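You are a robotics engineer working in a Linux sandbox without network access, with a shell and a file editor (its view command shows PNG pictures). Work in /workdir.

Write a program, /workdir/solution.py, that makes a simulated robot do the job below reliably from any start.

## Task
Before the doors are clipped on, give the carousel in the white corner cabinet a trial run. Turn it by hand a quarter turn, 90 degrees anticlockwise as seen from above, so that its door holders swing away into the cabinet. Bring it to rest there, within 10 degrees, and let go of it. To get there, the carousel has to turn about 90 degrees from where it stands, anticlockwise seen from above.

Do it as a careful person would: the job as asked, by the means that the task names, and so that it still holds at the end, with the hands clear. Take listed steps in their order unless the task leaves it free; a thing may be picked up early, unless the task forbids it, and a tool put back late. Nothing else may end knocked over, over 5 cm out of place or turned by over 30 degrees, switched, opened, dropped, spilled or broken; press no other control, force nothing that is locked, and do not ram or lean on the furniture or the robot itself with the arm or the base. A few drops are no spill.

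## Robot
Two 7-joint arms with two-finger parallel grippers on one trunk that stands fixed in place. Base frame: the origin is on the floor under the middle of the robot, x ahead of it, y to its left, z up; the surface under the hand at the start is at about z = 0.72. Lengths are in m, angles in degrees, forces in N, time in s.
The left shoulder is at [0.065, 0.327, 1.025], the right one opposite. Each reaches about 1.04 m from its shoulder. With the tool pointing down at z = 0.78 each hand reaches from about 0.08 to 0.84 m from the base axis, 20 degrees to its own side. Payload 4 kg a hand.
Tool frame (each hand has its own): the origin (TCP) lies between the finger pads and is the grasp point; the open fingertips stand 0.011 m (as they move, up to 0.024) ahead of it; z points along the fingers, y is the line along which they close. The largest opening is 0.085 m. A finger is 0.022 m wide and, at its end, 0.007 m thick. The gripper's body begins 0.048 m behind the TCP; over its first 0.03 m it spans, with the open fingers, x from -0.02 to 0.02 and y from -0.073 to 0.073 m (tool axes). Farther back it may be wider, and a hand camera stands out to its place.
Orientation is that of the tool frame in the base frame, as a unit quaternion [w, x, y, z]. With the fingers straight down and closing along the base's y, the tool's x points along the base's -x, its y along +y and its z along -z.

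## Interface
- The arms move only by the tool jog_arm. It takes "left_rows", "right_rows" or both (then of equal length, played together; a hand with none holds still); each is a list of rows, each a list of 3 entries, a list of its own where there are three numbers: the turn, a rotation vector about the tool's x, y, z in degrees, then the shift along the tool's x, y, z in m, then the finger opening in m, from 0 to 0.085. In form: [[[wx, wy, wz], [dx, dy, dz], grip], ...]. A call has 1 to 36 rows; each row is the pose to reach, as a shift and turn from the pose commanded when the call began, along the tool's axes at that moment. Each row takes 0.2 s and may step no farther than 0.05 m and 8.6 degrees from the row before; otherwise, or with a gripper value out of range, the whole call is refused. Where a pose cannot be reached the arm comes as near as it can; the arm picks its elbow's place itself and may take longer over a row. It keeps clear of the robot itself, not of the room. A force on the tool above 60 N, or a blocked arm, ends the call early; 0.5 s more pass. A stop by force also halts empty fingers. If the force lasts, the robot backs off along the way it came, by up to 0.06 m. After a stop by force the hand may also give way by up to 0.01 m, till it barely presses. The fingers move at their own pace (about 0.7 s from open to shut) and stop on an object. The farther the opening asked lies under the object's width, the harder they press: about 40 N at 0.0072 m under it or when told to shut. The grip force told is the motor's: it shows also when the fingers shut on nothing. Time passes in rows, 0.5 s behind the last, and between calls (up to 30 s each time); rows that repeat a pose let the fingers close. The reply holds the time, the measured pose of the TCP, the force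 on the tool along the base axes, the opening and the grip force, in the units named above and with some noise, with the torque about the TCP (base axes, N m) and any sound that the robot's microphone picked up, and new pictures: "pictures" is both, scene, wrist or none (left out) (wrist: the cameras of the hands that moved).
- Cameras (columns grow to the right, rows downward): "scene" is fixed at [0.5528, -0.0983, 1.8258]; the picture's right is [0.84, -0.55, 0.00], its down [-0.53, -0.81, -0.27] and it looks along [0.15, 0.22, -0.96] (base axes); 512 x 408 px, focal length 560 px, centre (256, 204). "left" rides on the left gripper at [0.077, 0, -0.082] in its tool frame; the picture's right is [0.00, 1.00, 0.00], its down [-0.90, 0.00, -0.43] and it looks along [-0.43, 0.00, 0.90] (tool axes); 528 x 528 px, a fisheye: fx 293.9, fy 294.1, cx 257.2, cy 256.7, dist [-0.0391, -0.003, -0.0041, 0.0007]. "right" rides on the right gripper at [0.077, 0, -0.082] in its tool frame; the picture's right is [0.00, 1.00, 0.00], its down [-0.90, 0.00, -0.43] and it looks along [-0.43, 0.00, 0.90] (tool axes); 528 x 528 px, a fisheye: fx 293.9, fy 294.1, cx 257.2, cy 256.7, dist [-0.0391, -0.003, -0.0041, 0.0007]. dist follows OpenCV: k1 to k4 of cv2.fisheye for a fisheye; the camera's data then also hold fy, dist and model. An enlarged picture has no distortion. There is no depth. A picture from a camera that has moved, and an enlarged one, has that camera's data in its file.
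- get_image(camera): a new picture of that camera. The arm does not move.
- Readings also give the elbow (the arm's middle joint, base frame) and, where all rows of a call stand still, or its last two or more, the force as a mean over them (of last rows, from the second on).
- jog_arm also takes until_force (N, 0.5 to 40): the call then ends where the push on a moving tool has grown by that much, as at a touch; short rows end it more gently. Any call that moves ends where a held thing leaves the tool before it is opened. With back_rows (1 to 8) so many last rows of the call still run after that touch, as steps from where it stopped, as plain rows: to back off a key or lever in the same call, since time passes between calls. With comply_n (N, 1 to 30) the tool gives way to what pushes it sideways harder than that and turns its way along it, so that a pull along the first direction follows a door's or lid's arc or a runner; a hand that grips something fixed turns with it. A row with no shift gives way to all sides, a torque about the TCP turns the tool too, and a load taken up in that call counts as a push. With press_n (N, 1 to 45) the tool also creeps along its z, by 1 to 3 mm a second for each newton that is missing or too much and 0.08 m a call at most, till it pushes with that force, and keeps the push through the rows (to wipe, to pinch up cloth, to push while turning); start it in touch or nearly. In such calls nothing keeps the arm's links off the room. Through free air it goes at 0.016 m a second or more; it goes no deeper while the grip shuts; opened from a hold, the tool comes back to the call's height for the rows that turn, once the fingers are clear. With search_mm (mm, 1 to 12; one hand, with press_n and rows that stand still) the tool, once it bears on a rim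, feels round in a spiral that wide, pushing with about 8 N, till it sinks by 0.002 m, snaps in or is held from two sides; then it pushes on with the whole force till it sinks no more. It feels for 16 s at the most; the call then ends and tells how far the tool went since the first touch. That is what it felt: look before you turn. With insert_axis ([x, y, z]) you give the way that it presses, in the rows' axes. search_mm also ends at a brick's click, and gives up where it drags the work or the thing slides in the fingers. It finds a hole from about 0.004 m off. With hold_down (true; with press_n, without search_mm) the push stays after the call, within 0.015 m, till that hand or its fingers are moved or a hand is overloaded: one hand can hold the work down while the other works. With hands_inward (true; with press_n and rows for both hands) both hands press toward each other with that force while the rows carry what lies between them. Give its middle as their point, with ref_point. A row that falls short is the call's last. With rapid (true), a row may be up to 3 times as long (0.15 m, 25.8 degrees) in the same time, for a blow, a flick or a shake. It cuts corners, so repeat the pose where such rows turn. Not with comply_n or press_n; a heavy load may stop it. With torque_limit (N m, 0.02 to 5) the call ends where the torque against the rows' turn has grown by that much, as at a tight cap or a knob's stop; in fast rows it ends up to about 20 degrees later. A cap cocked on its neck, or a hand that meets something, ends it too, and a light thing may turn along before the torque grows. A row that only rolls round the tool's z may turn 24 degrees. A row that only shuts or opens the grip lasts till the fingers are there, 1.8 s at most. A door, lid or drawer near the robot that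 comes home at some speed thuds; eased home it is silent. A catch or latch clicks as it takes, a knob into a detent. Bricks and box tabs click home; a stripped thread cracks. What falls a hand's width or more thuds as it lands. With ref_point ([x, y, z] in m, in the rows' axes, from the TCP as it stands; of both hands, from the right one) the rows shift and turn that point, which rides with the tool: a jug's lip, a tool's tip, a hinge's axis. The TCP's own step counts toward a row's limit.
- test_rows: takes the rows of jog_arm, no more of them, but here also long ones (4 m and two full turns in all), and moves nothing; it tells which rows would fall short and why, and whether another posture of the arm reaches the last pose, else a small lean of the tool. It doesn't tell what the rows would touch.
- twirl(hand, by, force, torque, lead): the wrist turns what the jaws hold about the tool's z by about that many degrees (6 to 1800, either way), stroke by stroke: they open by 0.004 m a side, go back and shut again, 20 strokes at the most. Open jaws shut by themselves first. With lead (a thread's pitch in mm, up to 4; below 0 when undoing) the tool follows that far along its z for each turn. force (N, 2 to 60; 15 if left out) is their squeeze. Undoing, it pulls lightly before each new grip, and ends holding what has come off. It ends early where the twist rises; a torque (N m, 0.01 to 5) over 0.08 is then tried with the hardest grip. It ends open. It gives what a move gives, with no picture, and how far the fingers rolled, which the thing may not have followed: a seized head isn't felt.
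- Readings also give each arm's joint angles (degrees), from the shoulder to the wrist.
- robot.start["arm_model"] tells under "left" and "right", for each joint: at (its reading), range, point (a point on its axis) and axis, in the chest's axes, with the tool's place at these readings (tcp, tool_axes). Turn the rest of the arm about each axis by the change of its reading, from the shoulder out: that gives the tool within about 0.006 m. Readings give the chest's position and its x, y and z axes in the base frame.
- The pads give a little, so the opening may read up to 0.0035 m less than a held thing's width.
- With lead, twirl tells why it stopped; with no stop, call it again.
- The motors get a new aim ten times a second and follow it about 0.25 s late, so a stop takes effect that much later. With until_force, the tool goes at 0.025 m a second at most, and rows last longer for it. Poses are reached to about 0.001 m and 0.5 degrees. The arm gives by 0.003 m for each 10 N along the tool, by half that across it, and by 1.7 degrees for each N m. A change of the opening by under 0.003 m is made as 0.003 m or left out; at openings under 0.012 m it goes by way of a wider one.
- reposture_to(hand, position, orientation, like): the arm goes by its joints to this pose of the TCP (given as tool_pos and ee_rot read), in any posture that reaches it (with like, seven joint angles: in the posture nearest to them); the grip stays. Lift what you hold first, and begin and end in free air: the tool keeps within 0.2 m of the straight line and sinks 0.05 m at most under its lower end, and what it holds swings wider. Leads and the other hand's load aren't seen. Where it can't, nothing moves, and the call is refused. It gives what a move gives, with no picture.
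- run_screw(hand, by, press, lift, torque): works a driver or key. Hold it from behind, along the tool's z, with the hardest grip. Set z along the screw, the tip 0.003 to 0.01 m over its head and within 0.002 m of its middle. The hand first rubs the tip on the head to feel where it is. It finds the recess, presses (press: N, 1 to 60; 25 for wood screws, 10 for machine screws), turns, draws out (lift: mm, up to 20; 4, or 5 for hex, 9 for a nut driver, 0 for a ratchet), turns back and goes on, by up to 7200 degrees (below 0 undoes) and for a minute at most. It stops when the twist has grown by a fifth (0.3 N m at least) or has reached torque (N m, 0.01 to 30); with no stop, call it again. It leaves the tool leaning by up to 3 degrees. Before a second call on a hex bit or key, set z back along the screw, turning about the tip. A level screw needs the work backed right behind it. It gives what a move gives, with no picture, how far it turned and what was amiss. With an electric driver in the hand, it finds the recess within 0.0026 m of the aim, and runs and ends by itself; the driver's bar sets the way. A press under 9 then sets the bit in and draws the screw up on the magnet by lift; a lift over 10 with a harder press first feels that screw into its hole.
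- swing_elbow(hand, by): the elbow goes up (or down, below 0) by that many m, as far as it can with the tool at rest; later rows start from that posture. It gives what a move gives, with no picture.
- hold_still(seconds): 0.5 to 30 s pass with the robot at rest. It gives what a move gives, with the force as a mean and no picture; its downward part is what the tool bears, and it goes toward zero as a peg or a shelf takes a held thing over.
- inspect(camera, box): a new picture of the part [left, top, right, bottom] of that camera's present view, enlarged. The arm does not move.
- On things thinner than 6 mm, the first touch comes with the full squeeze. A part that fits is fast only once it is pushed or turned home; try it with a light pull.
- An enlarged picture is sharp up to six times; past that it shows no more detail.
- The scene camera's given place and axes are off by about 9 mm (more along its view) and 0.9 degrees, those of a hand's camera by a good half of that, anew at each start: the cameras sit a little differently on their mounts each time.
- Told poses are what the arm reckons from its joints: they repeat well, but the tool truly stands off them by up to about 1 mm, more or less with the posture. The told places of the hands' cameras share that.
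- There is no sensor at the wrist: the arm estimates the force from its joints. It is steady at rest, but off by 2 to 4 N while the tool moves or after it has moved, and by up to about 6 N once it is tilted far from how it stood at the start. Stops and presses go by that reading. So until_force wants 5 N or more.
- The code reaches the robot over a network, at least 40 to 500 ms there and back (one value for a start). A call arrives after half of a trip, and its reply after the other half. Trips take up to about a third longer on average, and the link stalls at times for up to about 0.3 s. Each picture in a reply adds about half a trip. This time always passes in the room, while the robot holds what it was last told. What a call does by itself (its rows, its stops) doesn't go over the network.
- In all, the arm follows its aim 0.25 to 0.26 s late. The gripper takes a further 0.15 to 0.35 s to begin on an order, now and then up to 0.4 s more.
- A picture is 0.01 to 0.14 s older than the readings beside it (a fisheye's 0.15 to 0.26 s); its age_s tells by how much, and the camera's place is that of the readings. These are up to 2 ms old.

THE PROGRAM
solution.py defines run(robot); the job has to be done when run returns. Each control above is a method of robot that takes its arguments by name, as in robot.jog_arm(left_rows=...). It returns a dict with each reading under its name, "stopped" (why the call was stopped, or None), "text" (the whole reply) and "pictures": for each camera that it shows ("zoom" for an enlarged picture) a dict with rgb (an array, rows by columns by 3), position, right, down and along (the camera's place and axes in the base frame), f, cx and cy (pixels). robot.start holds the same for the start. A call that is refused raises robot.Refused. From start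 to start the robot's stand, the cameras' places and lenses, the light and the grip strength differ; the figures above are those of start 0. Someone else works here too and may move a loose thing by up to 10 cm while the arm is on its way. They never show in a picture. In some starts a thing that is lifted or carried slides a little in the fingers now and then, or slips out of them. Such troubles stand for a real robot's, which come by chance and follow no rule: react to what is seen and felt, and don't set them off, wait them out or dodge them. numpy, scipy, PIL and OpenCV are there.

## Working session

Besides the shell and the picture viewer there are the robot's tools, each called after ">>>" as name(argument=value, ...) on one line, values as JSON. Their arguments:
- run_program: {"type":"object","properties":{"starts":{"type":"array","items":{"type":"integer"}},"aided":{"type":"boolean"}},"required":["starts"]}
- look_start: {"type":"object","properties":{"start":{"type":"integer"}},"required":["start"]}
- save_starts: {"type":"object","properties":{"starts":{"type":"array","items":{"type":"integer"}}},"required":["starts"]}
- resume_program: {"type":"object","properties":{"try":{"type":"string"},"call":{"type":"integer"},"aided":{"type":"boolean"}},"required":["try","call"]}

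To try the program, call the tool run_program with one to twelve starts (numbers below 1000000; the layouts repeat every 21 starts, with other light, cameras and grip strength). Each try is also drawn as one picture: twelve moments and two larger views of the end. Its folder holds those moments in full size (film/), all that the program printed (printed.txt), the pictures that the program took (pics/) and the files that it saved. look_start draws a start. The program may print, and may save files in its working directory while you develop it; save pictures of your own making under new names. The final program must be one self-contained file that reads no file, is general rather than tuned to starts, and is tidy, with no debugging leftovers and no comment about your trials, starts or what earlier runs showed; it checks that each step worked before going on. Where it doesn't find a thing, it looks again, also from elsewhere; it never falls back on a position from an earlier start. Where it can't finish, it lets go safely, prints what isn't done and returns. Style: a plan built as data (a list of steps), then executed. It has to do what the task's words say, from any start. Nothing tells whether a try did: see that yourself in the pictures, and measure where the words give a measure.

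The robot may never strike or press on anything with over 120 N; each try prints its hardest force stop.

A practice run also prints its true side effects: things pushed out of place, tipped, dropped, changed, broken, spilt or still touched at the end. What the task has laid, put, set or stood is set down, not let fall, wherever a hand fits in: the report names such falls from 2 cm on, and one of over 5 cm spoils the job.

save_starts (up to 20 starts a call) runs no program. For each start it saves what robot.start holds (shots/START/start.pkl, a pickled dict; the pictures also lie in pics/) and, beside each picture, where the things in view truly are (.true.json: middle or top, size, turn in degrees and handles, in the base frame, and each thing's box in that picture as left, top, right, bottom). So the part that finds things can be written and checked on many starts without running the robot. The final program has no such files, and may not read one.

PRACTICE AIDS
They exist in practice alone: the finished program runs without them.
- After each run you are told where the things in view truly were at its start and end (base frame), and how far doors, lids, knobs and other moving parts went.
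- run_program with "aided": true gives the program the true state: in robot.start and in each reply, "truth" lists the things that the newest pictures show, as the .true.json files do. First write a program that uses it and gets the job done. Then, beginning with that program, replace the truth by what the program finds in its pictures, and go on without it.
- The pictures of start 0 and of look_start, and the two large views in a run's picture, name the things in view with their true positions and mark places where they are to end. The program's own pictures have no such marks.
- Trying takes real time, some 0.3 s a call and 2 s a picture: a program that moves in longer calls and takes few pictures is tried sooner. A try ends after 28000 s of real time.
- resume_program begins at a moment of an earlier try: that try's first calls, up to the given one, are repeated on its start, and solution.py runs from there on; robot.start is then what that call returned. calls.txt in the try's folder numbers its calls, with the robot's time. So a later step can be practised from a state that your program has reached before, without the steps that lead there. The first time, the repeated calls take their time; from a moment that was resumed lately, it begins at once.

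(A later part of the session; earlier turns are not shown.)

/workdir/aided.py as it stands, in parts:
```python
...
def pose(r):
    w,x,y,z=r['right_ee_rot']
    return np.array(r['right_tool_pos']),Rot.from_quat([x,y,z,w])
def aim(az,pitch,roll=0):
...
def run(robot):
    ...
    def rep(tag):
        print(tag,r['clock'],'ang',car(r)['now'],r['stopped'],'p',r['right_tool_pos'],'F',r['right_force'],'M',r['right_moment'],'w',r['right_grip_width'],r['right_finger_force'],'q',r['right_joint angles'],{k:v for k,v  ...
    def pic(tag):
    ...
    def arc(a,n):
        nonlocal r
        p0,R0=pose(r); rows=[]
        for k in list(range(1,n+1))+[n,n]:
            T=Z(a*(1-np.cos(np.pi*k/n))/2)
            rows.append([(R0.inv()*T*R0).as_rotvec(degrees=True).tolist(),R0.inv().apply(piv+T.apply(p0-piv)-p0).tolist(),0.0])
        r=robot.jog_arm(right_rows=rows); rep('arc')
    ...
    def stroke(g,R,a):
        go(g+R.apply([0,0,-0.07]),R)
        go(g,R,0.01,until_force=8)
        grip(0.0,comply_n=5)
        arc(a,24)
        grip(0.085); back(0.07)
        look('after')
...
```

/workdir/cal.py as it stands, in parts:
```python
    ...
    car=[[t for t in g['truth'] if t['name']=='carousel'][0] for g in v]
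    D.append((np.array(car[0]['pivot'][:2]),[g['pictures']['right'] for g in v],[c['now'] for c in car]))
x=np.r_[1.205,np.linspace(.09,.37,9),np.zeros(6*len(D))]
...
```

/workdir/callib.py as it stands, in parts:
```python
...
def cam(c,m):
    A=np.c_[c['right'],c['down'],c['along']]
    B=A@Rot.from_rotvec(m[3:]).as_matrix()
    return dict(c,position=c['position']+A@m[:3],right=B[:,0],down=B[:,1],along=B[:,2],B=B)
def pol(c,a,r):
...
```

View /workdir/pics/w.png

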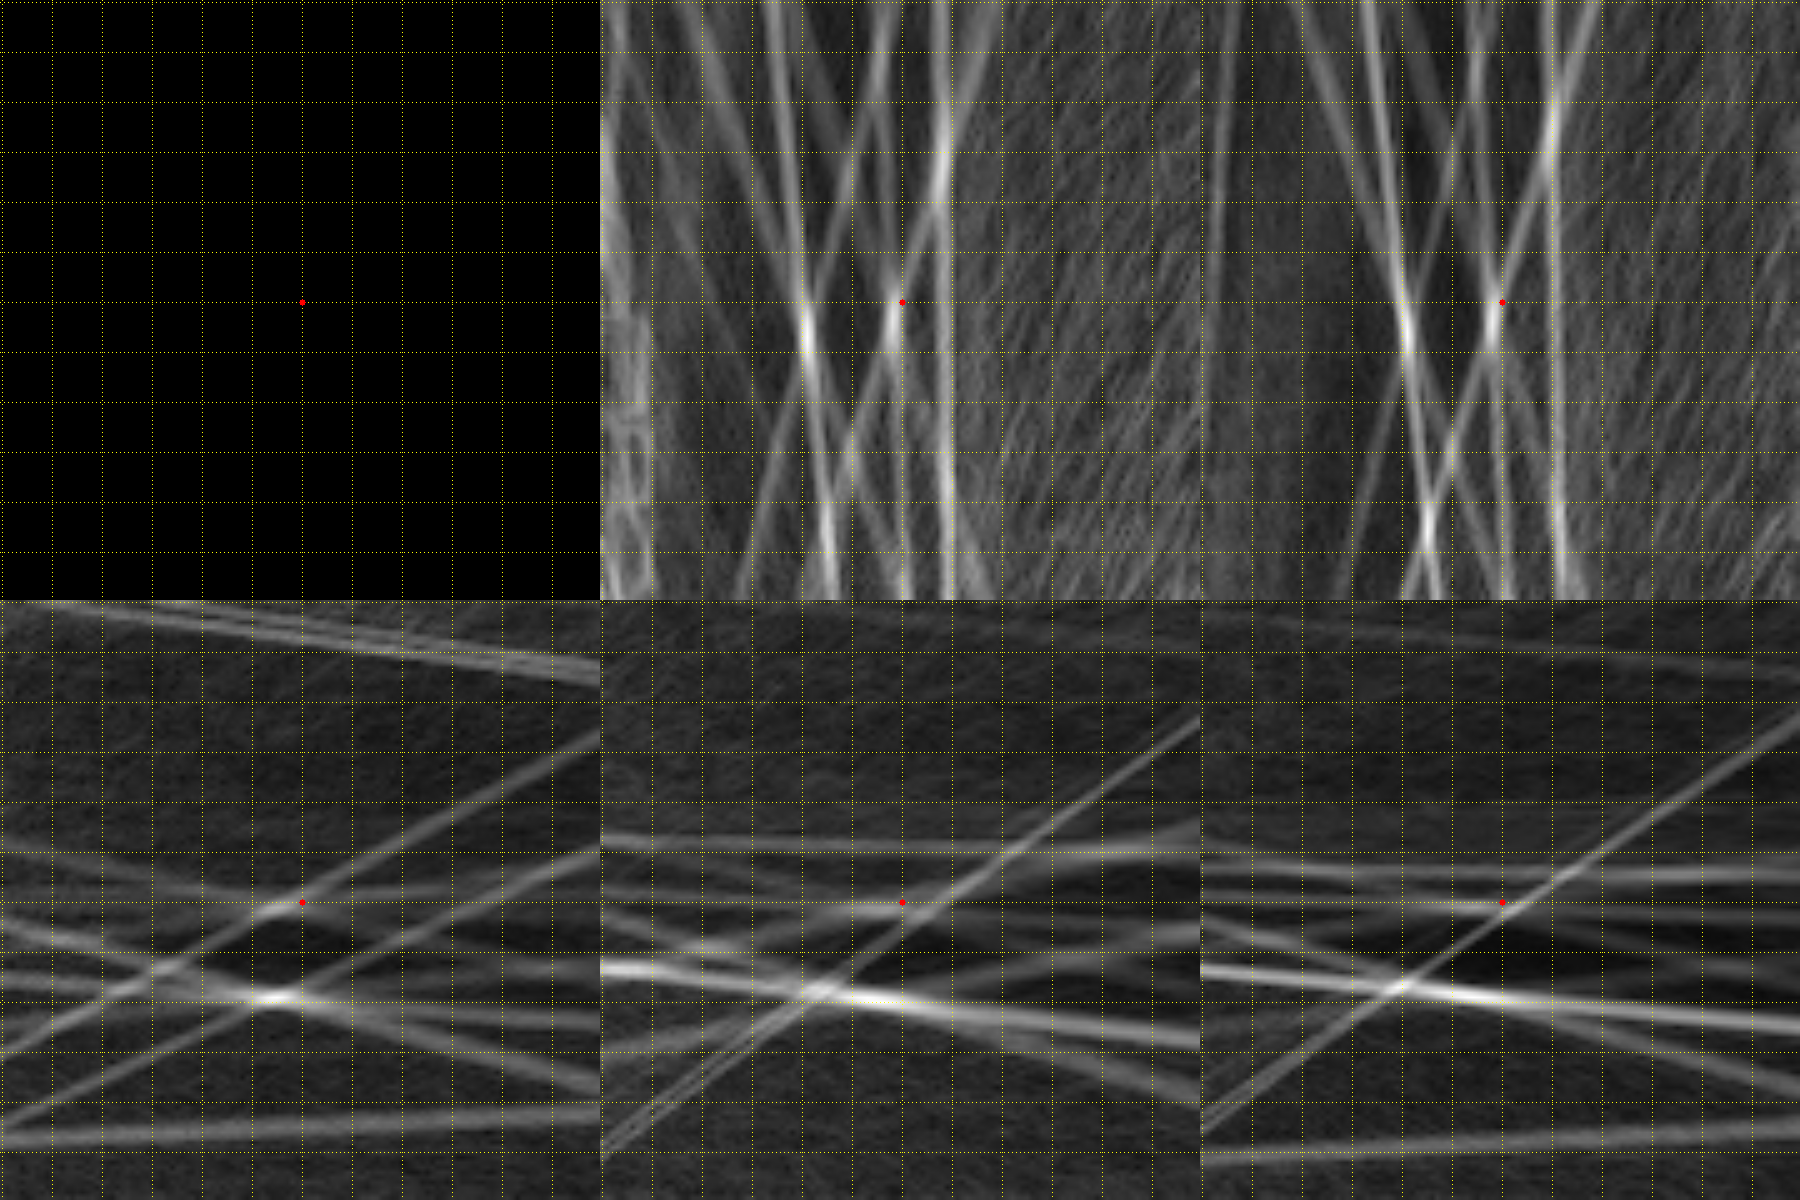

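```bash
cd /workdir; cat > solution.py <<'E'
"""Turn the corner cabinet's carousel a quarter turn anticlockwise and let go of it.

The right hand's camera finds the dark arcs on the upper tray: their centre is the
carousel's axis, and the gap in them tells how far it has turned. The hand pinches the
tray's rim, leads it round the axis in strokes that fit into the cabinet's opening,
stops before it lets go, and looks again after every stroke.

Lengths are in m. Angles are in degrees; a bearing counts anticlockwise from the base's x.
"""
from dataclasses import dataclass

import cv2
import numpy as np
from scipy.ndimage import gaussian_filter1d, uniform_filter1d
from scipy.optimize import least_squares
from scipy.spatial.transform import Rotation

# The job.
QUARTER_TURN = 90.0
TOLERANCE = 10.0

# The build of the tray and the cabinet, about the carousel's axis.
ARC_PITCH = 0.035
ARC_RADII = 0.09 + ARC_PITCH * np.arange(9)
ARC_END = 50.0                  # the arcs end this far to each side of the notch's middle
RIM_END = 39.0                  # and the round part of the rim this far
RIM_RADIUS = 0.392
RIM_MIDDLE = 0.016              # above the tray's surface, halfway from underside to rail
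RIM_HEIGHT = 0.058              # underside to top of rail, as the fingers read it
WING_HOLD = (-31.5, 0.3085)     # bearing from the notch and radius of a hold on its edge
WALL_EDGES = ((32.3, 0.432), (32.8, 0.450))  # bearing from the opening's middle, radius

# The hand's way of working.
OPEN, SHUT = 0.085, 0.0
STAND_OFF = 0.07                # behind a hold, where the approach begins
RIM_WINDOW = (-18.5, 15.5)      # bearings from the opening's middle, clear of both walls
WING_WINDOW = (-4.0, 27.0)      # notch bearings at which its edge can be held
RIM_SKEW, WING_SKEW = 13.0, 44.5  # the tool points this far to the left of the axis
TOUCH_FORCE, JAM_FORCE = 10.0, 25.0

# Where to look from. Search: position, heading, dip. Viewpoints: bearing from the
# opening's middle, radius, height above the tray, roll about the tool.
READY_POSITION = (0.40, -0.26, 1.20)
SEARCH_POSES = (((0.48, -0.26, 1.42), 45, 15), ((0.48, -0.18, 1.48), 30, 20),
                ((0.48, -0.34, 1.48), 55, 20), ((0.46, -0.26, 1.34), 40, 10))
FRONT, LEFT, ROLLED, NEAR = (0, 0.52, 0.24, 0), (-10, 0.54, 0.22, 0), \
    (2, 0.54, 0.26, 90), (4, 0.50, 0.20, 0)
PARKED = (0, 0.66, 0.22, 0)


class Trouble(Exception):
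    """A step did not work."""


# ---------------------------------------------------------------- geometry

def wrap(angle):
    return (angle + 180.0) % 360.0 - 180.0


def about_z(angle):
    return Rotation.from_euler("z", angle, degrees=True)


def polar(centre, bearing, radius, height=0.0):
    bearing, radius, height = np.broadcast_arrays(np.radians(bearing), radius, height)
    return centre + np.stack([radius * np.cos(bearing), radius * np.sin(bearing), height], -1)


def aim(heading, dip=0.0, roll=0.0):
    """A tool orientation. Roll 0 has the camera on top; at 90 the fingers close vertically."""
    return Rotation.from_euler("ZYZ", [heading, 90.0 + dip, 180.0 + roll], degrees=True)


# ---------------------------------------------------------------- vision

class View:
    """A hand camera's picture. `mount` is the shift and turn (rad) of the camera from its
    told place, in its own axes."""

    def __init__(self, picture):
        self.picture = picture
        self.told_axes = np.column_stack([picture[k] for k in ("right", "down", "along")])
        self.log_grey = np.log(np.asarray(picture["rgb"], np.float32).mean(axis=2) + 8.0)

    def camera(self, mount):
        position = self.picture["position"] + self.told_axes @ mount[:3]
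        return position, self.told_axes @ Rotation.from_rotvec(mount[3:]).as_matrix()

    def rays(self, points, mount):
        position, axes = self.camera(mount)
        return (points - position) @ axes

    def pixels(self, points, mount):
        lens, rays = self.picture, self.rays(points, mount)
        across = np.maximum(np.hypot(rays[..., 0], rays[..., 1]), 1e-9)
        angle = np.arctan2(across, rays[..., 2])
        bent = angle * np.polyval([*lens["dist"][::-1], 1.0], angle ** 2)
        flat = rays[..., :2] * (bent / across)[..., None]
        return flat * [lens["f"], lens["fy"]] + [lens["cx"], lens["cy"]]

    def shade(self, points, mount):
        """The logarithm of the brightness at points of the base frame."""
        pixels = self.pixels(points, mount).astype(np.float32).reshape(len(points), -1, 2)
        shades = cv2.remap(self.log_grey, pixels, None, cv2.INTER_LINEAR,
                           borderMode=cv2.BORDER_REPLICATE)
        return shades.reshape(points.shape[:-1])


@dataclass
class Sighting:
    """The points of the tray's arcs that one view shows."""
    view: View
    rays: np.ndarray            # in the camera's axes
    radii: np.ndarray           # of the arc that each point lies on
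    scale: np.ndarray           # pixels per m across that arc


def search_arcs(view, mount):
    """The place in front of the robot that looks most like the upper tray's centre."""
    cell = 0.005
    span = cell * np.arange(-78, 79)
    radius = np.hypot(*np.meshgrid(span, span))
    inside = np.abs(radius - ARC_RADII.mean()) < ARC_PITCH * len(ARC_RADII) / 2
    pattern = -np.cos(2 * np.pi * (radius - ARC_RADII[0]) / ARC_PITCH) * inside
    x, y = np.meshgrid(np.arange(0.25, 1.75, cell), np.arange(-0.75, 1.0, cell))
    found = []
    for z in np.arange(1.05, view.camera(mount)[0][2] - 0.12, 0.005):
        plane = np.stack([x, y, np.full_like(x, z)], -1)
        shade = view.shade(plane, mount)
        lines = np.clip(shade - cv2.GaussianBlur(shade, (0, 0), 2.5), -0.06, 0.06)
        match = cv2.matchTemplate(lines, pattern.astype(np.float32), cv2.TM_CCORR)
        _, score, _, (column, row) = cv2.minMaxLoc(match)
        found.append((score, tuple(plane[row + len(span) // 2, column + len(span) // 2])))
    return np.array(max(found)[1])


def trace_arcs(view, centre, mount):
    """Find the dark lines near the places where the arcs are expected."""
    bearing, radii = (a.ravel() for a in np.meshgrid(np.arange(0.0, 360.0, 3.0), ARC_RADII))
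    offsets = np.linspace(-0.02, 0.02, 81)
    profiles = np.mean([view.shade(polar(centre, bearing[:, None] + d, radii[:, None] + offsets),
                                   mount) for d in (-1, 0, 1)], axis=0)
    depth = gaussian_filter1d(profiles, 16, axis=1) - gaussian_filter1d(profiles, 4, axis=1)
    depth[:, np.abs(offsets) > 0.013] = 0.0
    offset = offsets[depth.argmax(axis=1)]

    here = view.pixels(polar(centre, bearing, radii), mount)
    outward = (view.pixels(polar(centre, bearing, radii + 1e-3), mount) - here) / 1e-3
    along = view.pixels(polar(centre, bearing + 0.1, radii), mount) - here
    scale = np.abs(np.linalg.det(np.stack([outward, along], 1))) / np.linalg.norm(along, axis=1)

    seen = (depth.max(axis=1) > 0.025) & (np.abs(offset) < 0.012) & (scale * ARC_PITCH > 4)
    rays = view.rays(polar(centre, bearing, radii + offset), mount)
    return Sighting(view, rays[seen], radii[seen], scale[seen])


def arc_errors(sighting, centre, mount):
    """How many pixels each traced point lies off its arc."""
    position, axes = sighting.view.camera(mount)
    rays = sighting.rays @ axes.T
    points = position + rays * ((centre[2] - position[2]) / rays[:, 2:])
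    return (np.linalg.norm(points - centre, axis=1) - sighting.radii) * sighting.scale


def fit_arcs(sightings, centre, mount):
    """The tray's centre and the camera's mounting error that best explain the sightings."""
    likely_mount = np.repeat([0.005, 0.01], 3)

    def errors(unknowns):
        return np.concatenate([arc_errors(s, unknowns[:3], unknowns[3:]) for s in sightings]
                              + [unknowns[3:] / likely_mount])

    best = least_squares(errors, np.r_[centre, mount], loss="soft_l1", f_scale=0.5, x_scale=0.01)
    return best.x[:3], best.x[3:]


def agrees(sighting, centre, mount):
    close = np.abs(arc_errors(sighting, centre, mount)) < 0.6
    return close.sum() >= max(120, 0.55 * len(close))


def sight_tray(view, mount):
    """The arcs in a view and their centre, or None where it shows no tray."""
    centre = search_arcs(view, mount)
    for _ in range(4):
        sighting = trace_arcs(view, centre, mount)
        centre, mount = fit_arcs([sighting], centre, mount)
    return (sighting, centre) if agrees(sighting, centre, mount) else None


def find_notch(view, centre, mount):
    """The bearing of the middle of the gap in the arcs, or None where it is not plain."""
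    step, stretch = 0.25, 8.0
    bearings = np.arange(0.0, 360.0, step)
    inner, on, outer = (view.shade(polar(centre, bearings[:, None], ARC_RADII[1:-1] + d), mount)
                        for d in (-0.013, 0.0, 0.013))
    contrast = np.clip(np.median((inner + outer) / 2 - on, axis=1), 0.0, 0.4)

    def mean_at(shift, width):
        means = uniform_filter1d(contrast, round(width / step) + 1, mode="wrap")
        return np.roll(means, -round(shift / step))

    ends = sum(mean_at(side * (ARC_END + stretch / 2), stretch)
               - mean_at(side * (ARC_END - stretch / 2), stretch) for side in (-1, 1))
    return plain_peak(bearings, ends - 2 * mean_at(0.0, 2 * ARC_END), 0.1, 15.0)


def find_opening(views, centre, mount):
    """The bearing midway between the side walls' front edges, or None where it is not plain."""
    x, y, _ = views[0].camera(mount)[0] - centre
    bearings = np.degrees(np.arctan2(y, x)) + np.arange(-25.0, 25.0, 0.1)
    heights = np.linspace(0.06, 0.26, 21)
    score = np.zeros(len(bearings))
    for view in views:
        for half, radius in WALL_EDGES:
            for side in (-1, 1):
                edge = polar(centre, bearings[:, None] + side * half, radius, heights)
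                slope = gaussian_filter1d(view.shade(edge, mount), 2.0, axis=0, order=1)
                score += np.minimum(np.abs(np.median(slope, axis=1)) / 0.02, 1.0)
    score /= 2 * len(WALL_EDGES) * len(views)
    return plain_peak(bearings, score - np.median(score), 0.2, 4.0)


def plain_peak(bearings, score, least, width):
    """The bearing with the best score, if that is high enough and has no rival."""
    best = bearings[score.argmax()]
    rival = score[np.abs(wrap(bearings - best)) > width].max()
    return float(best) if score.max() > max(least, 1.4 * rival) else None


# ---------------------------------------------------------------- motion

class Hand:
    """The right hand, moved by poses in the base frame."""

    def __init__(self, robot):
        self.robot = robot
        self.reading = robot.start
        self.at_tray = False

    @property
    def pose(self):
        w, x, y, z = self.reading["right_ee_rot"]
        return np.array(self.reading["right_tool_pos"]), Rotation.from_quat([x, y, z, w])

    @property
    def width(self):
        return self.reading["right_grip_width"]

    def follow(self, poses, grip, **options):
        """Go through the poses and come to rest at the last."""
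        start, facing = self.pose
        rows = [[(facing.inv() * rotation).as_rotvec(degrees=True).tolist(),
                 facing.inv().apply(position - start).tolist(), grip]
                for position, rotation in poses]
        self.reading = self.robot.jog_arm(right_rows=rows + rows[-1:] * 2, **options)
        if self.reading["stopped"]:
            raise Trouble(f"the hand was stopped ({self.reading['stopped']})")

    def way_to(self, position, rotation):
        start, facing = self.pose
        return position - start, (facing.inv() * rotation).as_rotvec(degrees=True)

    def move(self, position, rotation, step=0.025, **options):
        """Go straight to a pose with open fingers."""
        for _ in range(2):
            start, facing = self.pose
            shift, turn = self.way_to(position, rotation)
            count = 2 + int(max(np.linalg.norm(shift) / step, np.linalg.norm(turn) / 6.0))
            self.follow([(start + t * shift, facing * Rotation.from_rotvec(t * turn, degrees=True))
                         for t in np.arange(1, count + 1) / count], OPEN, **options)
            shift, turn = self.way_to(position, rotation)
            if np.linalg.norm(shift) < 0.006 and np.linalg.norm(turn) < 3.0:
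                return
        raise Trouble("the hand fell short of its pose")

    def take_hold(self, position, rotation):
        """Slide the fingers over and under the rim and shut them, giving way as they meet it."""
        self.move(position - rotation.apply([0, 0, STAND_OFF]), rotation)
        self.at_tray = True
        self.move(position, rotation, step=0.01, until_force=TOUCH_FORCE)
        for _ in range(2):
            self.follow([self.pose] * 2, SHUT, comply_n=5)
            if abs(self.width - RIM_HEIGHT) < 0.007 and self.reading["right_finger_force"] > 10:
                return
        raise Trouble("the fingers did not close on the rim")

    def swing(self, centre, sweep):
        """Lead the rim round the axis, easing in and out."""
        start, facing = self.pose
        count = 8 + int(abs(sweep) / 2)
        turns = [about_z(sweep * (1 - np.cos(np.pi * k / count)) / 2) for k in range(1, count + 1)]
        self.follow([(centre + turn.apply(start - centre), turn * facing) for turn in turns],
                    SHUT, until_force=JAM_FORCE)

    def let_go(self):
        """Open the fingers and draw them straight back off the tray."""
        if not self.at_tray:
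            return
        for _ in range(3):
            self.reading = self.robot.jog_arm(right_rows=[[[0, 0, 0], [0, 0, 0], OPEN]] * 4)
            if self.width > OPEN - 0.005:
                break
        else:
            raise Trouble("the fingers did not open")
        position, rotation = self.pose
        self.move(position - rotation.apply([0, 0, STAND_OFF]), rotation, step=0.012)
        self.at_tray = False


# ---------------------------------------------------------------- the job

class Job:
    """What is known about the carousel, and the steps that act on it."""

    def __init__(self, robot):
        self.robot = robot
        self.hand = Hand(robot)
        self.sightings = []
        self.mount = np.zeros(6)
        self.centre = None          # of the upper tray's surface
        self.opening = None         # bearing of the middle of the cabinet's opening
        self.first_notch = None     # bearing of the tray's notch before it was touched
        self.notch = None           # and as last seen

    @property
    def turned(self):
        return wrap(self.notch - self.first_notch)

    def look(self):
        """Take a picture and bring the axis and the notch up to date. Tell if that worked."""
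        view = View(self.robot.get_image(camera="right")["pictures"]["right"])
        found = sight_tray(view, self.mount)
        if found is None:
            return False
        sighting, centre = found
        centre, mount = fit_arcs(self.sightings + [sighting], centre, self.mount)
        notch = find_notch(view, centre, mount)
        if notch is None or not agrees(sighting, centre, mount):
            return False
        self.sightings.append(sighting)
        self.centre, self.mount, self.notch = centre, mount, notch
        return True

    def look_from(self, pose):
        self.hand.move(*pose)
        return self.look() or self.look()

    def viewpoint(self, offset, radius, height, roll):
        bearing = self.opening + offset
        return polar(self.centre, bearing, radius, height), aim(bearing + 180.0, 15.0, roll)

    def measure_turn(self):
        if not any(self.look_from(self.viewpoint(*v)) for v in (FRONT, NEAR, LEFT)):
            raise Trouble("the tray's notch cannot be made out")

    def measure_opening(self):
        opening = find_opening([s.view for s in self.sightings], self.centre, self.mount)
        if opening is not None:
            self.opening = opening
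        return opening is not None

    def choose_hold(self, wanted):
        """A pose on the rim, and as much of the wanted turn as it allows between the walls.

        The round rim is taken where it is in the opening, else the notch's left edge.
        """
        offsets = np.arange(RIM_WINDOW[0], RIM_WINDOW[1] + 0.1, 0.5)
        offsets = offsets[np.abs(wrap(self.opening + offsets - self.notch)) >= RIM_END]
        sweeps = np.clip(offsets + wanted, *RIM_WINDOW) - offsets
        notch = wrap(self.notch - self.opening)
        if np.any(np.abs(sweeps) > 1.0):
            off_middle = np.abs(offsets + sweeps / 2 - np.mean(RIM_WINDOW))
            best = np.argmax(np.abs(sweeps) - 0.1 * off_middle)
            bearing, radius, skew = self.opening + offsets[best], RIM_RADIUS, RIM_SKEW
            sweep = sweeps[best]
        elif WING_WINDOW[0] <= notch <= WING_WINDOW[1]:
            bearing, radius, skew = self.notch + WING_HOLD[0], WING_HOLD[1], WING_SKEW
            sweep = np.clip(notch + wanted, *WING_WINDOW) - notch
        else:
            raise Trouble("no part of the rim can be held clear of the walls")
        position = polar(self.centre, bearing, radius, RIM_MIDDLE)
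        return (position, aim(bearing + 180.0 + skew, roll=90.0)), sweep

    def get_ready(self):
        """Draw the hand toward the shoulder and turn its camera to the front."""
        self.hand.move(np.array(READY_POSITION), aim(60.0, 90.0))

    def find_carousel(self):
        for position, heading, dip in SEARCH_POSES:
            if self.look_from((np.array(position), aim(heading, dip))) and self.measure_opening():
                return
        raise Trouble("the carousel and the cabinet's opening are not in sight")

    def survey(self):
        """Look from several sides, which tells the camera's error from the tray's place."""
        self.look_from(self.viewpoint(*LEFT))
        self.look_from(self.viewpoint(*ROLLED))
        self.measure_turn()
        if len(self.sightings) < 3 or not self.measure_opening():
            raise Trouble("the views of the carousel do not agree")
        self.first_notch = self.notch

    def turn_to(self, goal, within):
        """Make strokes until the camera shows the carousel at the goal."""
        for _ in range(4):
            if abs(goal - self.turned) <= within:
                break
            hold, sweep = self.choose_hold(goal - self.turned)
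            try:
                self.hand.take_hold(*hold)
                self.hand.swing(self.centre, sweep)
            except Trouble as trouble:
                print(f"A stroke ended early: {trouble}.")
            self.hand.let_go()
            self.measure_turn()
            print(f"The carousel stands at {self.turned:.1f} degrees.")
        if abs(goal - self.turned) > within:
            raise Trouble("the carousel does not follow the hand")

    def confirm_rest(self, goal, within):
        """See that the carousel, left alone, stays at the goal."""
        for _ in range(3):
            before = self.turned
            self.robot.hold_still(seconds=2.0)
            self.measure_turn()
            if abs(self.turned - before) <= 1.0 and abs(goal - self.turned) <= within:
                return
            self.turn_to(goal, within)
        raise Trouble("the carousel does not stay at rest")

    def withdraw(self):
        self.hand.move(*self.viewpoint(*PARKED))


PLAN = [
    ("get the hand ready", Job.get_ready, {}),
    ("find the carousel", Job.find_carousel, {}),
    ("measure its axis and where it stands", Job.survey, {}),
    ("draw its rim into the opening", Job.turn_to, {"goal": 24.0, "within": 5.0}),
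    ("turn it on by the rim", Job.turn_to, {"goal": 57.0, "within": 8.0}),
    ("complete the quarter turn", Job.turn_to, {"goal": QUARTER_TURN, "within": TOLERANCE / 3}),
    ("see that it rests there", Job.confirm_rest, {"goal": QUARTER_TURN, "within": TOLERANCE / 2}),
    ("take the hand away", Job.withdraw, {}),
]


def run(robot):
    job = Job(robot)
    for index, (name, step, arguments) in enumerate(PLAN):
        try:
            step(job, **arguments)
        except (Trouble, robot.Refused) as trouble:
            print(f"Could not {name}: {trouble}.")
            try:
                job.hand.let_go()
            except (Trouble, robot.Refused) as further:
                print(f"The hand is not clear of the tray: {further}.")
            print("Not done: " + "; ".join(entry[0] for entry in PLAN[index:]) + ".")
            return
    print(f"Done: the carousel rests {job.turned:.1f} degrees anticlockwise of where it stood.")
E
cat > test_vis.py <<'E'
import pickle,numpy as np,time,sys,cv2
import solution as S
orig=S.plain_peak
log=[]
def pp(b,s,l,w):
    best=b[s.argmax()]; log.append((round(float(s.max()),2),round(float(s[np.abs(S.wrap(b-best))>w].max()),2))); return orig(b,s,l,w)
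S.plain_peak=pp
oa=S.agrees
def ag(s,c,m):
    cl=np.abs(S.arc_errors(s,c,m))<0.6; log.append((int(cl.sum()),len(cl))); return oa(s,c,m)
S.agrees=ag
class R:
    start={}
    def get_image(s,camera): return s.g
for f in ['runs/004_start0','runs/005_start33','runs/006_start4','runs/006_start8','runs/006_start21']:
    v=pickle.load(open(f+'/views.pkl','rb'))
    v=[v[i] for i in (0,1,2,3,8)] if '004' in f else [g for t,g,r in v if t in('v','first','s1','s2','s3','after')]
    r=R(); j=S.Job(r); print(f)
    for g in v:
        c=[t for t in g['truth'] if t['name']=='carousel'][0]
        r.g=g; t=time.time(); log.clear(); ok=j.look(); t=time.time()-t
        if ok: o=j.measure_opening(); print(ok,round(t,1),((j.centre-[*c['pivot'][:2],1.2])*1e3).round(1),'ang err',round(S.wrap(j.notch-225-c['now']),2),o and round(j.opening%360,1),log)
        else: print(ok,log)
E
python3 test_vis.py; python3 -c "
import solution as S,aided as A
for a in [(45,15,0),(58,0,90),(60,90,0)]: print((S.aim(*a).inv()*A.aim(*a)).magnitude())"
```

```text
runs/004_start0
True 0.8 [ 1.   8.4 -6.4] ang err 1.0 225.3 [(472, 576), (0.51, -0.05), (472, 576), (0.95, 0.45)]
True 1.1 [ 3.3 -1.  -5. ] ang err -0.25 224.7 [(627, 755), (0.59, -0.1), (626, 755), (0.77, 0.26)]
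True 1.0 [ 0.3 -0.8 -3.5] ang err 0.0 225.0 [(600, 729), (0.59, -0.12), (595, 729), (0.67, 0.19)]
True 1.2 [ 0.4 -0.5 -0.2] ang err 0.0 224.8 [(717, 847), (0.64, -0.12), (722, 847), (0.6, 0.16)]
True 1.0 [ 0.6 -0.3 -7.6] ang err -0.25 224.8 [(667, 804), (0.64, -0.13), (670, 804), (0.46, 0.12)]
runs/005_start33
True 1.1 [-7.4  5.4 -3.1] ang err 0.25 223.6 [(728, 850), (0.64, -0.14), (728, 850), (0.59, 0.3)]
True 1.0 [-0.7 -0.1 -2.3] ang err 0.0 False [(684, 811), (0.62, -0.12), (685, 811), (0.25, 0.23)]
True 1.2 [-0.9 -0.2 -2.2] ang err 0.35 223.8 [(722, 842), (0.6, -0.14), (722, 842), (0.37, 0.24)]
runs/006_start4
True 1.1 [-0.5 -2.7  4.7] ang err 0.0 225.2 [(532, 625), (0.45, -0.03), (532, 625), (0.9, 0.27)]
True 1.1 [-5.8  1.   0.7] ang err 0.5 225.4 [(678, 786), (0.59, -0.11), (675, 786), (0.68, 0.24)]
True 1.2 [ 1.5  0.6 -0.3] ang err -0.5 225.0 [(513, 655), (0.45, -0.09), (512, 655), (0.52, 0.14)]
True 1.3 [ 3.2  2.3 -0.1] ang err -0.25 224.9 [(724, 829), (0.61, -0.12), (723, 829), (0.42, 0.12)]
True 1.4 [ 2.6  1.5 -0.2] ang err 0.1 224.9 [(718, 834), (0.56, -0.1), (717, 834), (0.43, 0.14)]
True 1.4 [ 2.5  1.2 -0.2] ang err -0.05 225.0 [(695, 779), (0.47, -0.07), (694, 779), (0.49, 0.19)]
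True 1.3 [ 2.5  1.1 -0.1] ang err 0.25 225.0 [(702, 755), (0.43, -0.01), (704, 755), (0.52, 0.22)]
runs/006_start8
True 0.8 [-5.3  1.9  9.5] ang err -0.25 225.0 [(551, 669), (0.55, -0.14), (551, 669), (0.9, 0.43)]
True 1.0 [ 4.7 -7.  10.4] ang err -0.25 224.8 [(668, 786), (0.62, -0.13), (664, 786), (0.55, 0.21)]
True 1.0 [-3.  -2.4 -0.2] ang err -0.5 225.1 [(516, 642), (0.56, -0.13), (514, 642), (0.5, 0.18)]
True 1.1 [-2.6 -2.3 -0.3] ang err 0.0 225.1 [(720, 825), (0.64, -0.12), (716, 825), (0.38, 0.13)]
True 1.3 [-2.9 -2.9 -0.4] ang err -0.1 225.0 [(707, 827), (0.61, -0.13), (705, 827), (0.45, 0.19)]
True 1.8 [-2.5 -2.7 -0.4] ang err -0.1 225.0 [(685, 766), (0.51, -0.09), (685, 766), (0.51, 0.21)]
True 1.4 [-2.4 -2.7 -0.4] ang err 0.0 225.1 [(690, 761), (0.46, -0.01), (692, 761), (0.55, 0.24)]
runs/006_start21
True 0.8 [ 2.5 -1.9 -2.1] ang err -0.25 224.9 [(565, 673), (0.47, -0.04), (565, 673), (0.87, 0.27)]
True 0.7 [ 5.7 -4.4 -2.4] ang err 0.0 224.9 [(662, 764), (0.53, -0.1), (661, 764), (0.68, 0.23)]
True 1.0 [5.6 0.6 1.8] ang err -0.25 224.6 [(483, 608), (0.43, -0.04), (484, 608), (0.53, 0.17)]
True 1.1 [ 5.  -0.5  1.6] ang err -0.5 224.6 [(704, 809), (0.57, -0.13), (706, 809), (0.47, 0.18)]
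True 1.4 [ 4.2 -1.6  1.5] ang err -0.4 224.8 [(698, 806), (0.52, -0.11), (696, 806), (0.52, 0.18)]
True 1.2 [ 4.4 -1.4  1.5] ang err -0.2 224.7 [(685, 765), (0.39, -0.07), (690, 765), (0.54, 0.21)]
True 1.9 [ 4.2 -1.7  1.5] ang err -0.3 224.6 [(684, 750), (0.36, 0.0), (683, 750), (0.55, 0.23)]
3.387999773988765e-16
2.498001805406602e-16
6.123233995736765e-17
```

```bash
cd /workdir; python3 - <<'E'
s=open('solution.py').read()
a=s.index("def find_opening("); b=s.index("def plain_peak(")
s=s[:a]+'''def find_opening(view, centre, mount):
    """The bearing midway between the side walls' front edges, or None where it is not plain."""
    x, y, _ = view.camera(mount)[0] - centre
    bearings = np.degrees(np.arctan2(y, x)) + np.arange(-25.0, 25.0, 0.1)
    heights = np.linspace(0.06, 0.26, 21)

    def sharpness(offset, radius):
        shade = view.shade(polar(centre, bearings[:, None] + offset, radius, heights), mount)
        slope = np.median(gaussian_filter1d(shade, 2.0, axis=0, order=1), axis=1)
        return maximum_filter1d(np.minimum(np.abs(slope) / 0.02, 1.0), 5)

    score = np.mean([sharpness(side * half, radius)
                     for half, radius in WALL_EDGES for side in (-1, 1)], axis=0)
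    return plain_peak(bearings, gaussian_filter1d(score - np.median(score), 2.0), 0.3, 4.0)


'''+s[b:]
s=s.replace("import gaussian_filter1d, uniform_filter1d","import gaussian_filter1d, maximum_filter1d, uniform_filter1d")
a=s.index("    def measure_opening("); b=s.index("    def choose_hold(")
s=s[:a]+s[b:]
s=s.replace('''            if self.look_from((np.array(position), aim(heading, dip))) and self.measure_opening():
                return
''','''            if self.look_from((np.array(position), aim(heading, dip))):
                self.opening = find_opening(self.sightings[-1].view, self.centre, self.mount)
                if self.opening is not None:
                    return
''')
s=s.replace("if len(self.sightings) < 3 or not self.measure_opening():","if len(self.sightings) < 3:")
s=s.replace("1.4 * rival","1.25 * rival")
open('solution.py','w').write(s)
E
cat > replay.py <<'E'
import pickle,numpy as np,time,sys,cv2,glob,json,os
import solution as S
orig=S.plain_peak
log=[]
def pp(b,s,l,w):
    best=b[s.argmax()]; log.append((round(float(s.max()),2),round(float(s[np.abs(S.wrap(b-best))>w].max()),2))); return orig(b,s,l,w)
S.plain_peak=pp
oa=S.agrees
def ag(s,c,m):
    cl=np.abs(S.arc_errors(s,c,m))<0.6; log.append((int(cl.sum()),round(float(cl.mean()),2) if len(cl) else 0)); return oa(s,c,m)
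S.agrees=ag
def load(p):
    c=json.load(open(p[:-3]+'json')); c={k:np.array(v) if isinstance(v,list) else v for k,v in c.items()}
    c['rgb']=cv2.imread(p)[:,:,::-1]; return c
class R:
    start={}
    def get_image(s,camera): return {'pictures':{'right':s.g}}
if __name__=='__main__':
  for f in sys.argv[1:]:
    r=R(); j=S.Job(r); L=[]; out=''
    for i,p in enumerate(sorted(glob.glob(f+'/pics/*_right.png'))[1:]):
        r.g=load(p); log.clear(); ok=j.look()
        if not ok: out+=f' FAIL{log}'; continue
        L.append([log[0][0],min(log[0][1],log[2][1]),log[1][0]])
        if i==0: o=S.find_opening(j.sightings[-1].view,j.centre,j.mount); out+=f' open {o and round(o%360,1)} {log[-1]}'
        if i==3: out+=f' centre {j.centre.round(4)}'
        if i>=3: out+=f' {S.wrap(j.notch-225):.1f}'
    print(f,out,'min',np.min(L,0))
E
```

```text
(no output)
```

>>> run_program(starts=[100,101,102,103,105,108])

```text
start 100: the program ran to its end; ended at 137 s after 37 calls; force stops 0; side effects: none; picture: runs/007_start100/film.png
truly, at the start (base frame, m): carousel middle [1.01, 0.263, 0.882], turned to 0.0 degrees (shut 0.0, open 360.0); screwdriver reverse button middle [0.557, -0.091, 0.763], slid to -0.0 (shut 0.0, open 0.003); screwdriver forward button middle [0.554, -0.07, 0.763], slid to -0.0 (shut 0.0, open 0.003); cordless screwdriver middle [0.56, -0.114, 0.741], turned 8.0 degrees; screwdriver bit holder middle [0.547, -0.02, 0.741], turned to 0.0 degrees (shut 0.0, open 360.0); screwdriver battery middle [0.571, -0.19, 0.741], turned 8.0 degrees
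truly, at the end (base frame, m): carousel middle [0.967, 0.26, 0.882], turned to 90.0 degrees (shut 0.0, open 360.0)
truly, parts that move: carousel turns from 0 (shut) to 360 (open) degrees: 0 at the start, 0 to 90 on the way, 90 at the end; screwdriver reverse button slides from 0 (shut) to 3 (open) mm: -0 at the start, -0 to -0 on the way, -0 at the end; screwdriver forward button slides from 0 (shut) to 3 (open) mm: -0 at the start, -0 to -0 on the way, -0 at the end; screwdriver bit holder turns from 0 (shut) to 360 (open) degrees: 0 at the start, 0 to 0 on the way, 0 at the end; upper left door holder turns from 0 (shut) to 19 (open) degrees: -0 at the start, -0 to 18 on the way, 18 at the end; upper right door holder turns from 0 (shut) to 19 (open) degrees: -0 at the start, -0 to 18 on the way, 18 at the end; tray clamp lever turns from 0 (shut) to 70 (open) degrees: 0 at the start, 0 to 0 on the way, 0 at the end; upper carousel tray slides from 0 (shut) to 120 (open) mm: -0 at the start, -0 to -0 on the way, -0 at the end
The carousel stands at 24.0 degrees.
The carousel stands at 57.2 degrees.
The carousel stands at 90.0 degrees.
Done: the carousel rests 90.0 degrees anticlockwise of where it stood.

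start 101: the program ran to its end; ended at 133 s after 37 calls; force stops 0; side effects: none; picture: runs/007_start101/film.png
truly, at the start (base frame, m): carousel middle [1.01, 0.213, 0.882], turned to 0.0 degrees (shut 0.0, open 360.0); screwdriver forward button middle [0.554, -0.12, 0.763], slid to -0.0 (shut 0.0, open 0.003); screwdriver reverse button middle [0.557, -0.142, 0.763], slid to -0.0 (shut 0.0, open 0.003); screwdriver bit holder middle [0.547, -0.07, 0.741], turned to 0.0 degrees (shut 0.0, open 360.0); cordless screwdriver middle [0.56, -0.164, 0.741], turned 8.0 degrees; screwdriver battery middle [0.571, -0.24, 0.741], turned 8.0 degrees
truly, at the end (base frame, m): carousel middle [0.967, 0.21, 0.882], turned to 89.8 degrees (shut 0.0, open 360.0)
truly, parts that move: carousel turns from 0 (shut) to 360 (open) degrees: 0 at the start, -0.1 to 89.8 on the way, 89.8 at the end; screwdriver forward button slides from 0 (shut) to 3 (open) mm: -0 at the start, -0 to -0 on the way, -0 at the end; screwdriver reverse button slides from 0 (shut) to 3 (open) mm: -0 at the start, -0 to -0 on the way, -0 at the end; screwdriver bit holder turns from 0 (shut) to 360 (open) degrees: 0 at the start, 0 to 0 on the way, 0 at the end; upper left door holder turns from 0 (shut) to 19 (open) degrees: -0 at the start, -0 to 18 on the way, 18 at the end; upper right door holder turns from 0 (shut) to 19 (open) degrees: -0 at the start, -0 to 18 on the way, 18 at the end; tray clamp lever turns from 0 (shut) to 70 (open) degrees: 0 at the start, 0 to 0 on the way, 0 at the end; upper carousel tray slides from 0 (shut) to 120 (open) mm: -0 at the start, -0 to -0 on the way, -0 at the end
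The carousel stands at 24.0 degrees.
The carousel stands at 57.0 degrees.
The carousel stands at 90.0 degrees.
Done: the carousel rests 90.0 degrees anticlockwise of where it stood.

start 102: the program ran to its end; ended at 121 s after 37 calls; force stops 0; side effects: none; picture: runs/007_start102/film.png
truly, at the start (base frame, m): carousel middle [1.01, 0.213, 0.882], turned to 0.0 degrees (shut 0.0, open 360.0); screwdriver forward button middle [0.554, -0.12, 0.763], slid to -0.0 (shut 0.0, open 0.003); sponge middle [0.35, 0.19, 0.736]; screwdriver reverse button middle [0.557, -0.142, 0.763], slid to -0.0 (shut 0.0, open 0.003); screwdriver bit holder middle [0.547, -0.07, 0.741], turned to 0.0 degrees (shut 0.0, open 360.0); cordless screwdriver middle [0.56, -0.164, 0.741], turned 8.0 degrees
truly, at the end (base frame, m): carousel middle [0.967, 0.21, 0.882], turned to 89.6 degrees (shut 0.0, open 360.0); sponge middle [0.35, 0.19, 0.736]
truly, parts that move: carousel turns from 0 (shut) to 360 (open) degrees: 0 at the start, 0 to 89.6 on the way, 89.6 at the end; screwdriver forward button slides from 0 (shut) to 3 (open) mm: -0 at the start, -0 to -0 on the way, -0 at the end; screwdriver reverse button slides from 0 (shut) to 3 (open) mm: -0 at the start, -0 to -0 on the way, -0 at the end; screwdriver bit holder turns from 0 (shut) to 360 (open) degrees: 0 at the start, 0 to 0 on the way, 0 at the end; upper left door holder turns from 0 (shut) to 19 (open) degrees: -0 at the start, -0 to 18 on the way, 18 at the end; upper right door holder turns from 0 (shut) to 19 (open) degrees: -0 at the start, -0 to 18 on the way, 18 at the end; tray clamp lever turns from 0 (shut) to 70 (open) degrees: 0 at the start, 0 to 0 on the way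, 0 at the end; upper carousel tray slides from 0 (shut) to 120 (open) mm: -0 at the start, -0 to -0 on the way, -0 at the end
The carousel stands at 24.0 degrees.
The carousel stands at 56.5 degrees.
The carousel stands at 89.8 degrees.
Done: the carousel rests 89.8 degrees anticlockwise of where it stood.

start 103: the program ran to its end; ended at 124 s after 37 calls; force stops 0; side effects: none; picture: runs/007_start103/film.png
truly, at the start (base frame, m): carousel middle [1.01, 0.213, 0.882], turned to 0.0 degrees (shut 0.0, open 360.0); screwdriver forward button middle [0.554, -0.12, 0.763], slid to -0.0 (shut 0.0, open 0.003); screwdriver reverse button middle [0.557, -0.142, 0.763], slid to -0.0 (shut 0.0, open 0.003); screwdriver bit holder middle [0.547, -0.07, 0.741], turned to 0.0 degrees (shut 0.0, open 360.0); cordless screwdriver middle [0.56, -0.164, 0.741], turned 8.0 degrees; screwdriver battery middle [0.571, -0.24, 0.741], turned 8.0 degrees; sponge middle [0.35, 0.19, 0.736]
truly, at the end (base frame, m): carousel middle [0.967, 0.21, 0.882], turned to 89.7 degrees (shut 0.0, open 360.0); sponge middle [0.35, 0.19, 0.736]
truly, parts that move: carousel turns from 0 (shut) to 360 (open) degrees: 0 at the start, 0 to 89.7 on the way, 89.7 at the end; screwdriver forward button slides from 0 (shut) to 3 (open) mm: -0 at the start, -0 to -0 on the way, -0 at the end; screwdriver reverse button slides from 0 (shut) to 3 (open) mm: -0 at the start, -0 to -0 on the way, -0 at the end; screwdriver bit holder turns from 0 (shut) to 360 (open) degrees: 0 at the start, 0 to 0 on the way, 0 at the end; upper left door holder turns from 0 (shut) to 19 (open) degrees: -0 at the start, -0 to 18 on the way, 18 at the end; upper right door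 holder turns from 0 (shut) to 19 (open) degrees: -0 at the start, -0 to 18 on the way, 18 at the end; tray clamp lever turns from 0 (shut) to 70 (open) degrees: 0 at the start, 0 to 0 on the way, 0 at the end; upper carousel tray slides from 0 (shut) to 120 (open) mm: -0 at the start, -0 to -0 on the way, -0 at the end
The carousel stands at 24.5 degrees.
The carousel stands at 57.0 degrees.
The carousel stands at 90.2 degrees.
Done: the carousel rests 90.0 degrees anticlockwise of where it stood.

start 105: the program ran to its end; ended at 121 s after 37 calls; force stops 0; side effects: none; picture: runs/007_start105/film.png
truly, at the start (base frame, m): carousel middle [1.01, 0.163, 0.882], turned to 0.0 degrees (shut 0.0, open 360.0); screwdriver forward button middle [0.554, -0.17, 0.763], slid to -0.0 (shut 0.0, open 0.003); sponge middle [0.35, 0.14, 0.736]; screwdriver reverse button middle [0.557, -0.192, 0.763], slid to -0.0 (shut 0.0, open 0.003); screwdriver bit holder middle [0.547, -0.12, 0.741], turned to 0.0 degrees (shut 0.0, open 360.0)
truly, at the end (base frame, m): carousel middle [0.966, 0.16, 0.882], turned to 90.3 degrees (shut 0.0, open 360.0); sponge middle [0.35, 0.14, 0.736]
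truly, parts that move: carousel turns from 0 (shut) to 360 (open) degrees: 0 at the start, -0.1 to 90.3 on the way, 90.3 at the end; screwdriver forward button slides from 0 (shut) to 3 (open) mm: -0 at the start, -0 to -0 on the way, -0 at the end; screwdriver reverse button slides from 0 (shut) to 3 (open) mm: -0 at the start, -0 to -0 on the way, -0 at the end; screwdriver bit holder turns from 0 (shut) to 360 (open) degrees: 0 at the start, 0 to 0 on the way, 0 at the end; upper left door holder turns from 0 (shut) to 19 (open) degrees: -0 at the start, -0 to 18 on the way, 18 at the end; upper right door holder turns from 0 (shut) to 19 (open) degrees: -0 at the start, -0 to 18 on the way, 18 at the end; tray clamp lever turns from 0 (shut) to 70 (open) degrees: 0 at the start, 0 to 0 on the way, 0 at the end; upper carousel tray slides from 0 (shut) to 120 (open) mm: -0 at the start, -0 to -0 on the way, -0 at the end
The carousel stands at 24.0 degrees.
The carousel stands at 57.2 degrees.
The carousel stands at 90.5 degrees.
Done: the carousel rests 90.5 degrees anticlockwise of where it stood.

start 108: the program ran to its end; ended at 126 s after 37 calls; force stops 0; side effects: none; picture: runs/007_start108/film.png
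truly, at the start (base frame, m): carousel middle [1.01, 0.163, 0.882], turned to 0.0 degrees (shut 0.0, open 360.0); screwdriver forward button middle [0.554, -0.17, 0.763], slid to -0.0 (shut 0.0, open 0.003); screwdriver reverse button middle [0.557, -0.192, 0.763], slid to -0.0 (shut 0.0, open 0.003); screwdriver bit holder middle [0.547, -0.12, 0.741], turned to 0.0 degrees (shut 0.0, open 360.0); cordless screwdriver middle [0.56, -0.214, 0.741], turned 8.0 degrees; sponge middle [0.35, 0.14, 0.736]
truly, at the end (base frame, m): carousel middle [0.967, 0.16, 0.882], turned to 89.7 degrees (shut 0.0, open 360.0); sponge middle [0.35, 0.14, 0.736]
truly, parts that move: carousel turns from 0 (shut) to 360 (open) degrees: 0 at the start, 0 to 89.7 on the way, 89.7 at the end; screwdriver forward button slides from 0 (shut) to 3 (open) mm: -0 at the start, -0 to -0 on the way, -0 at the end; screwdriver reverse button slides from 0 (shut) to 3 (open) mm: -0 at the start, -0 to -0 on the way, -0 at the end; screwdriver bit holder turns from 0 (shut) to 360 (open) degrees: 0 at the start, 0 to 0 on the way, 0 at the end; upper left door holder turns from 0 (shut) to 19 (open) degrees: -0 at the start, -0 to 18 on the way, 18 at the end; upper right door holder turns from 0 (shut) to 19 (open) degrees: -0 at the start, -0 to 18 on the way, 18 at the end; tray clamp lever turns from 0 (shut) to 70 (open) degrees: 0 at the start, 0 to 0 on the way, 0 at the end; upper carousel tray slides from 0 (shut) to 120 (open) mm: -0 at the start, -0 to -0 on the way, -0 at the end
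The carousel stands at 24.5 degrees.
The carousel stands at 57.0 degrees.
The carousel stands at 90.0 degrees.
Done: the carousel rests 90.0 degrees anticlockwise of where it stood.
```

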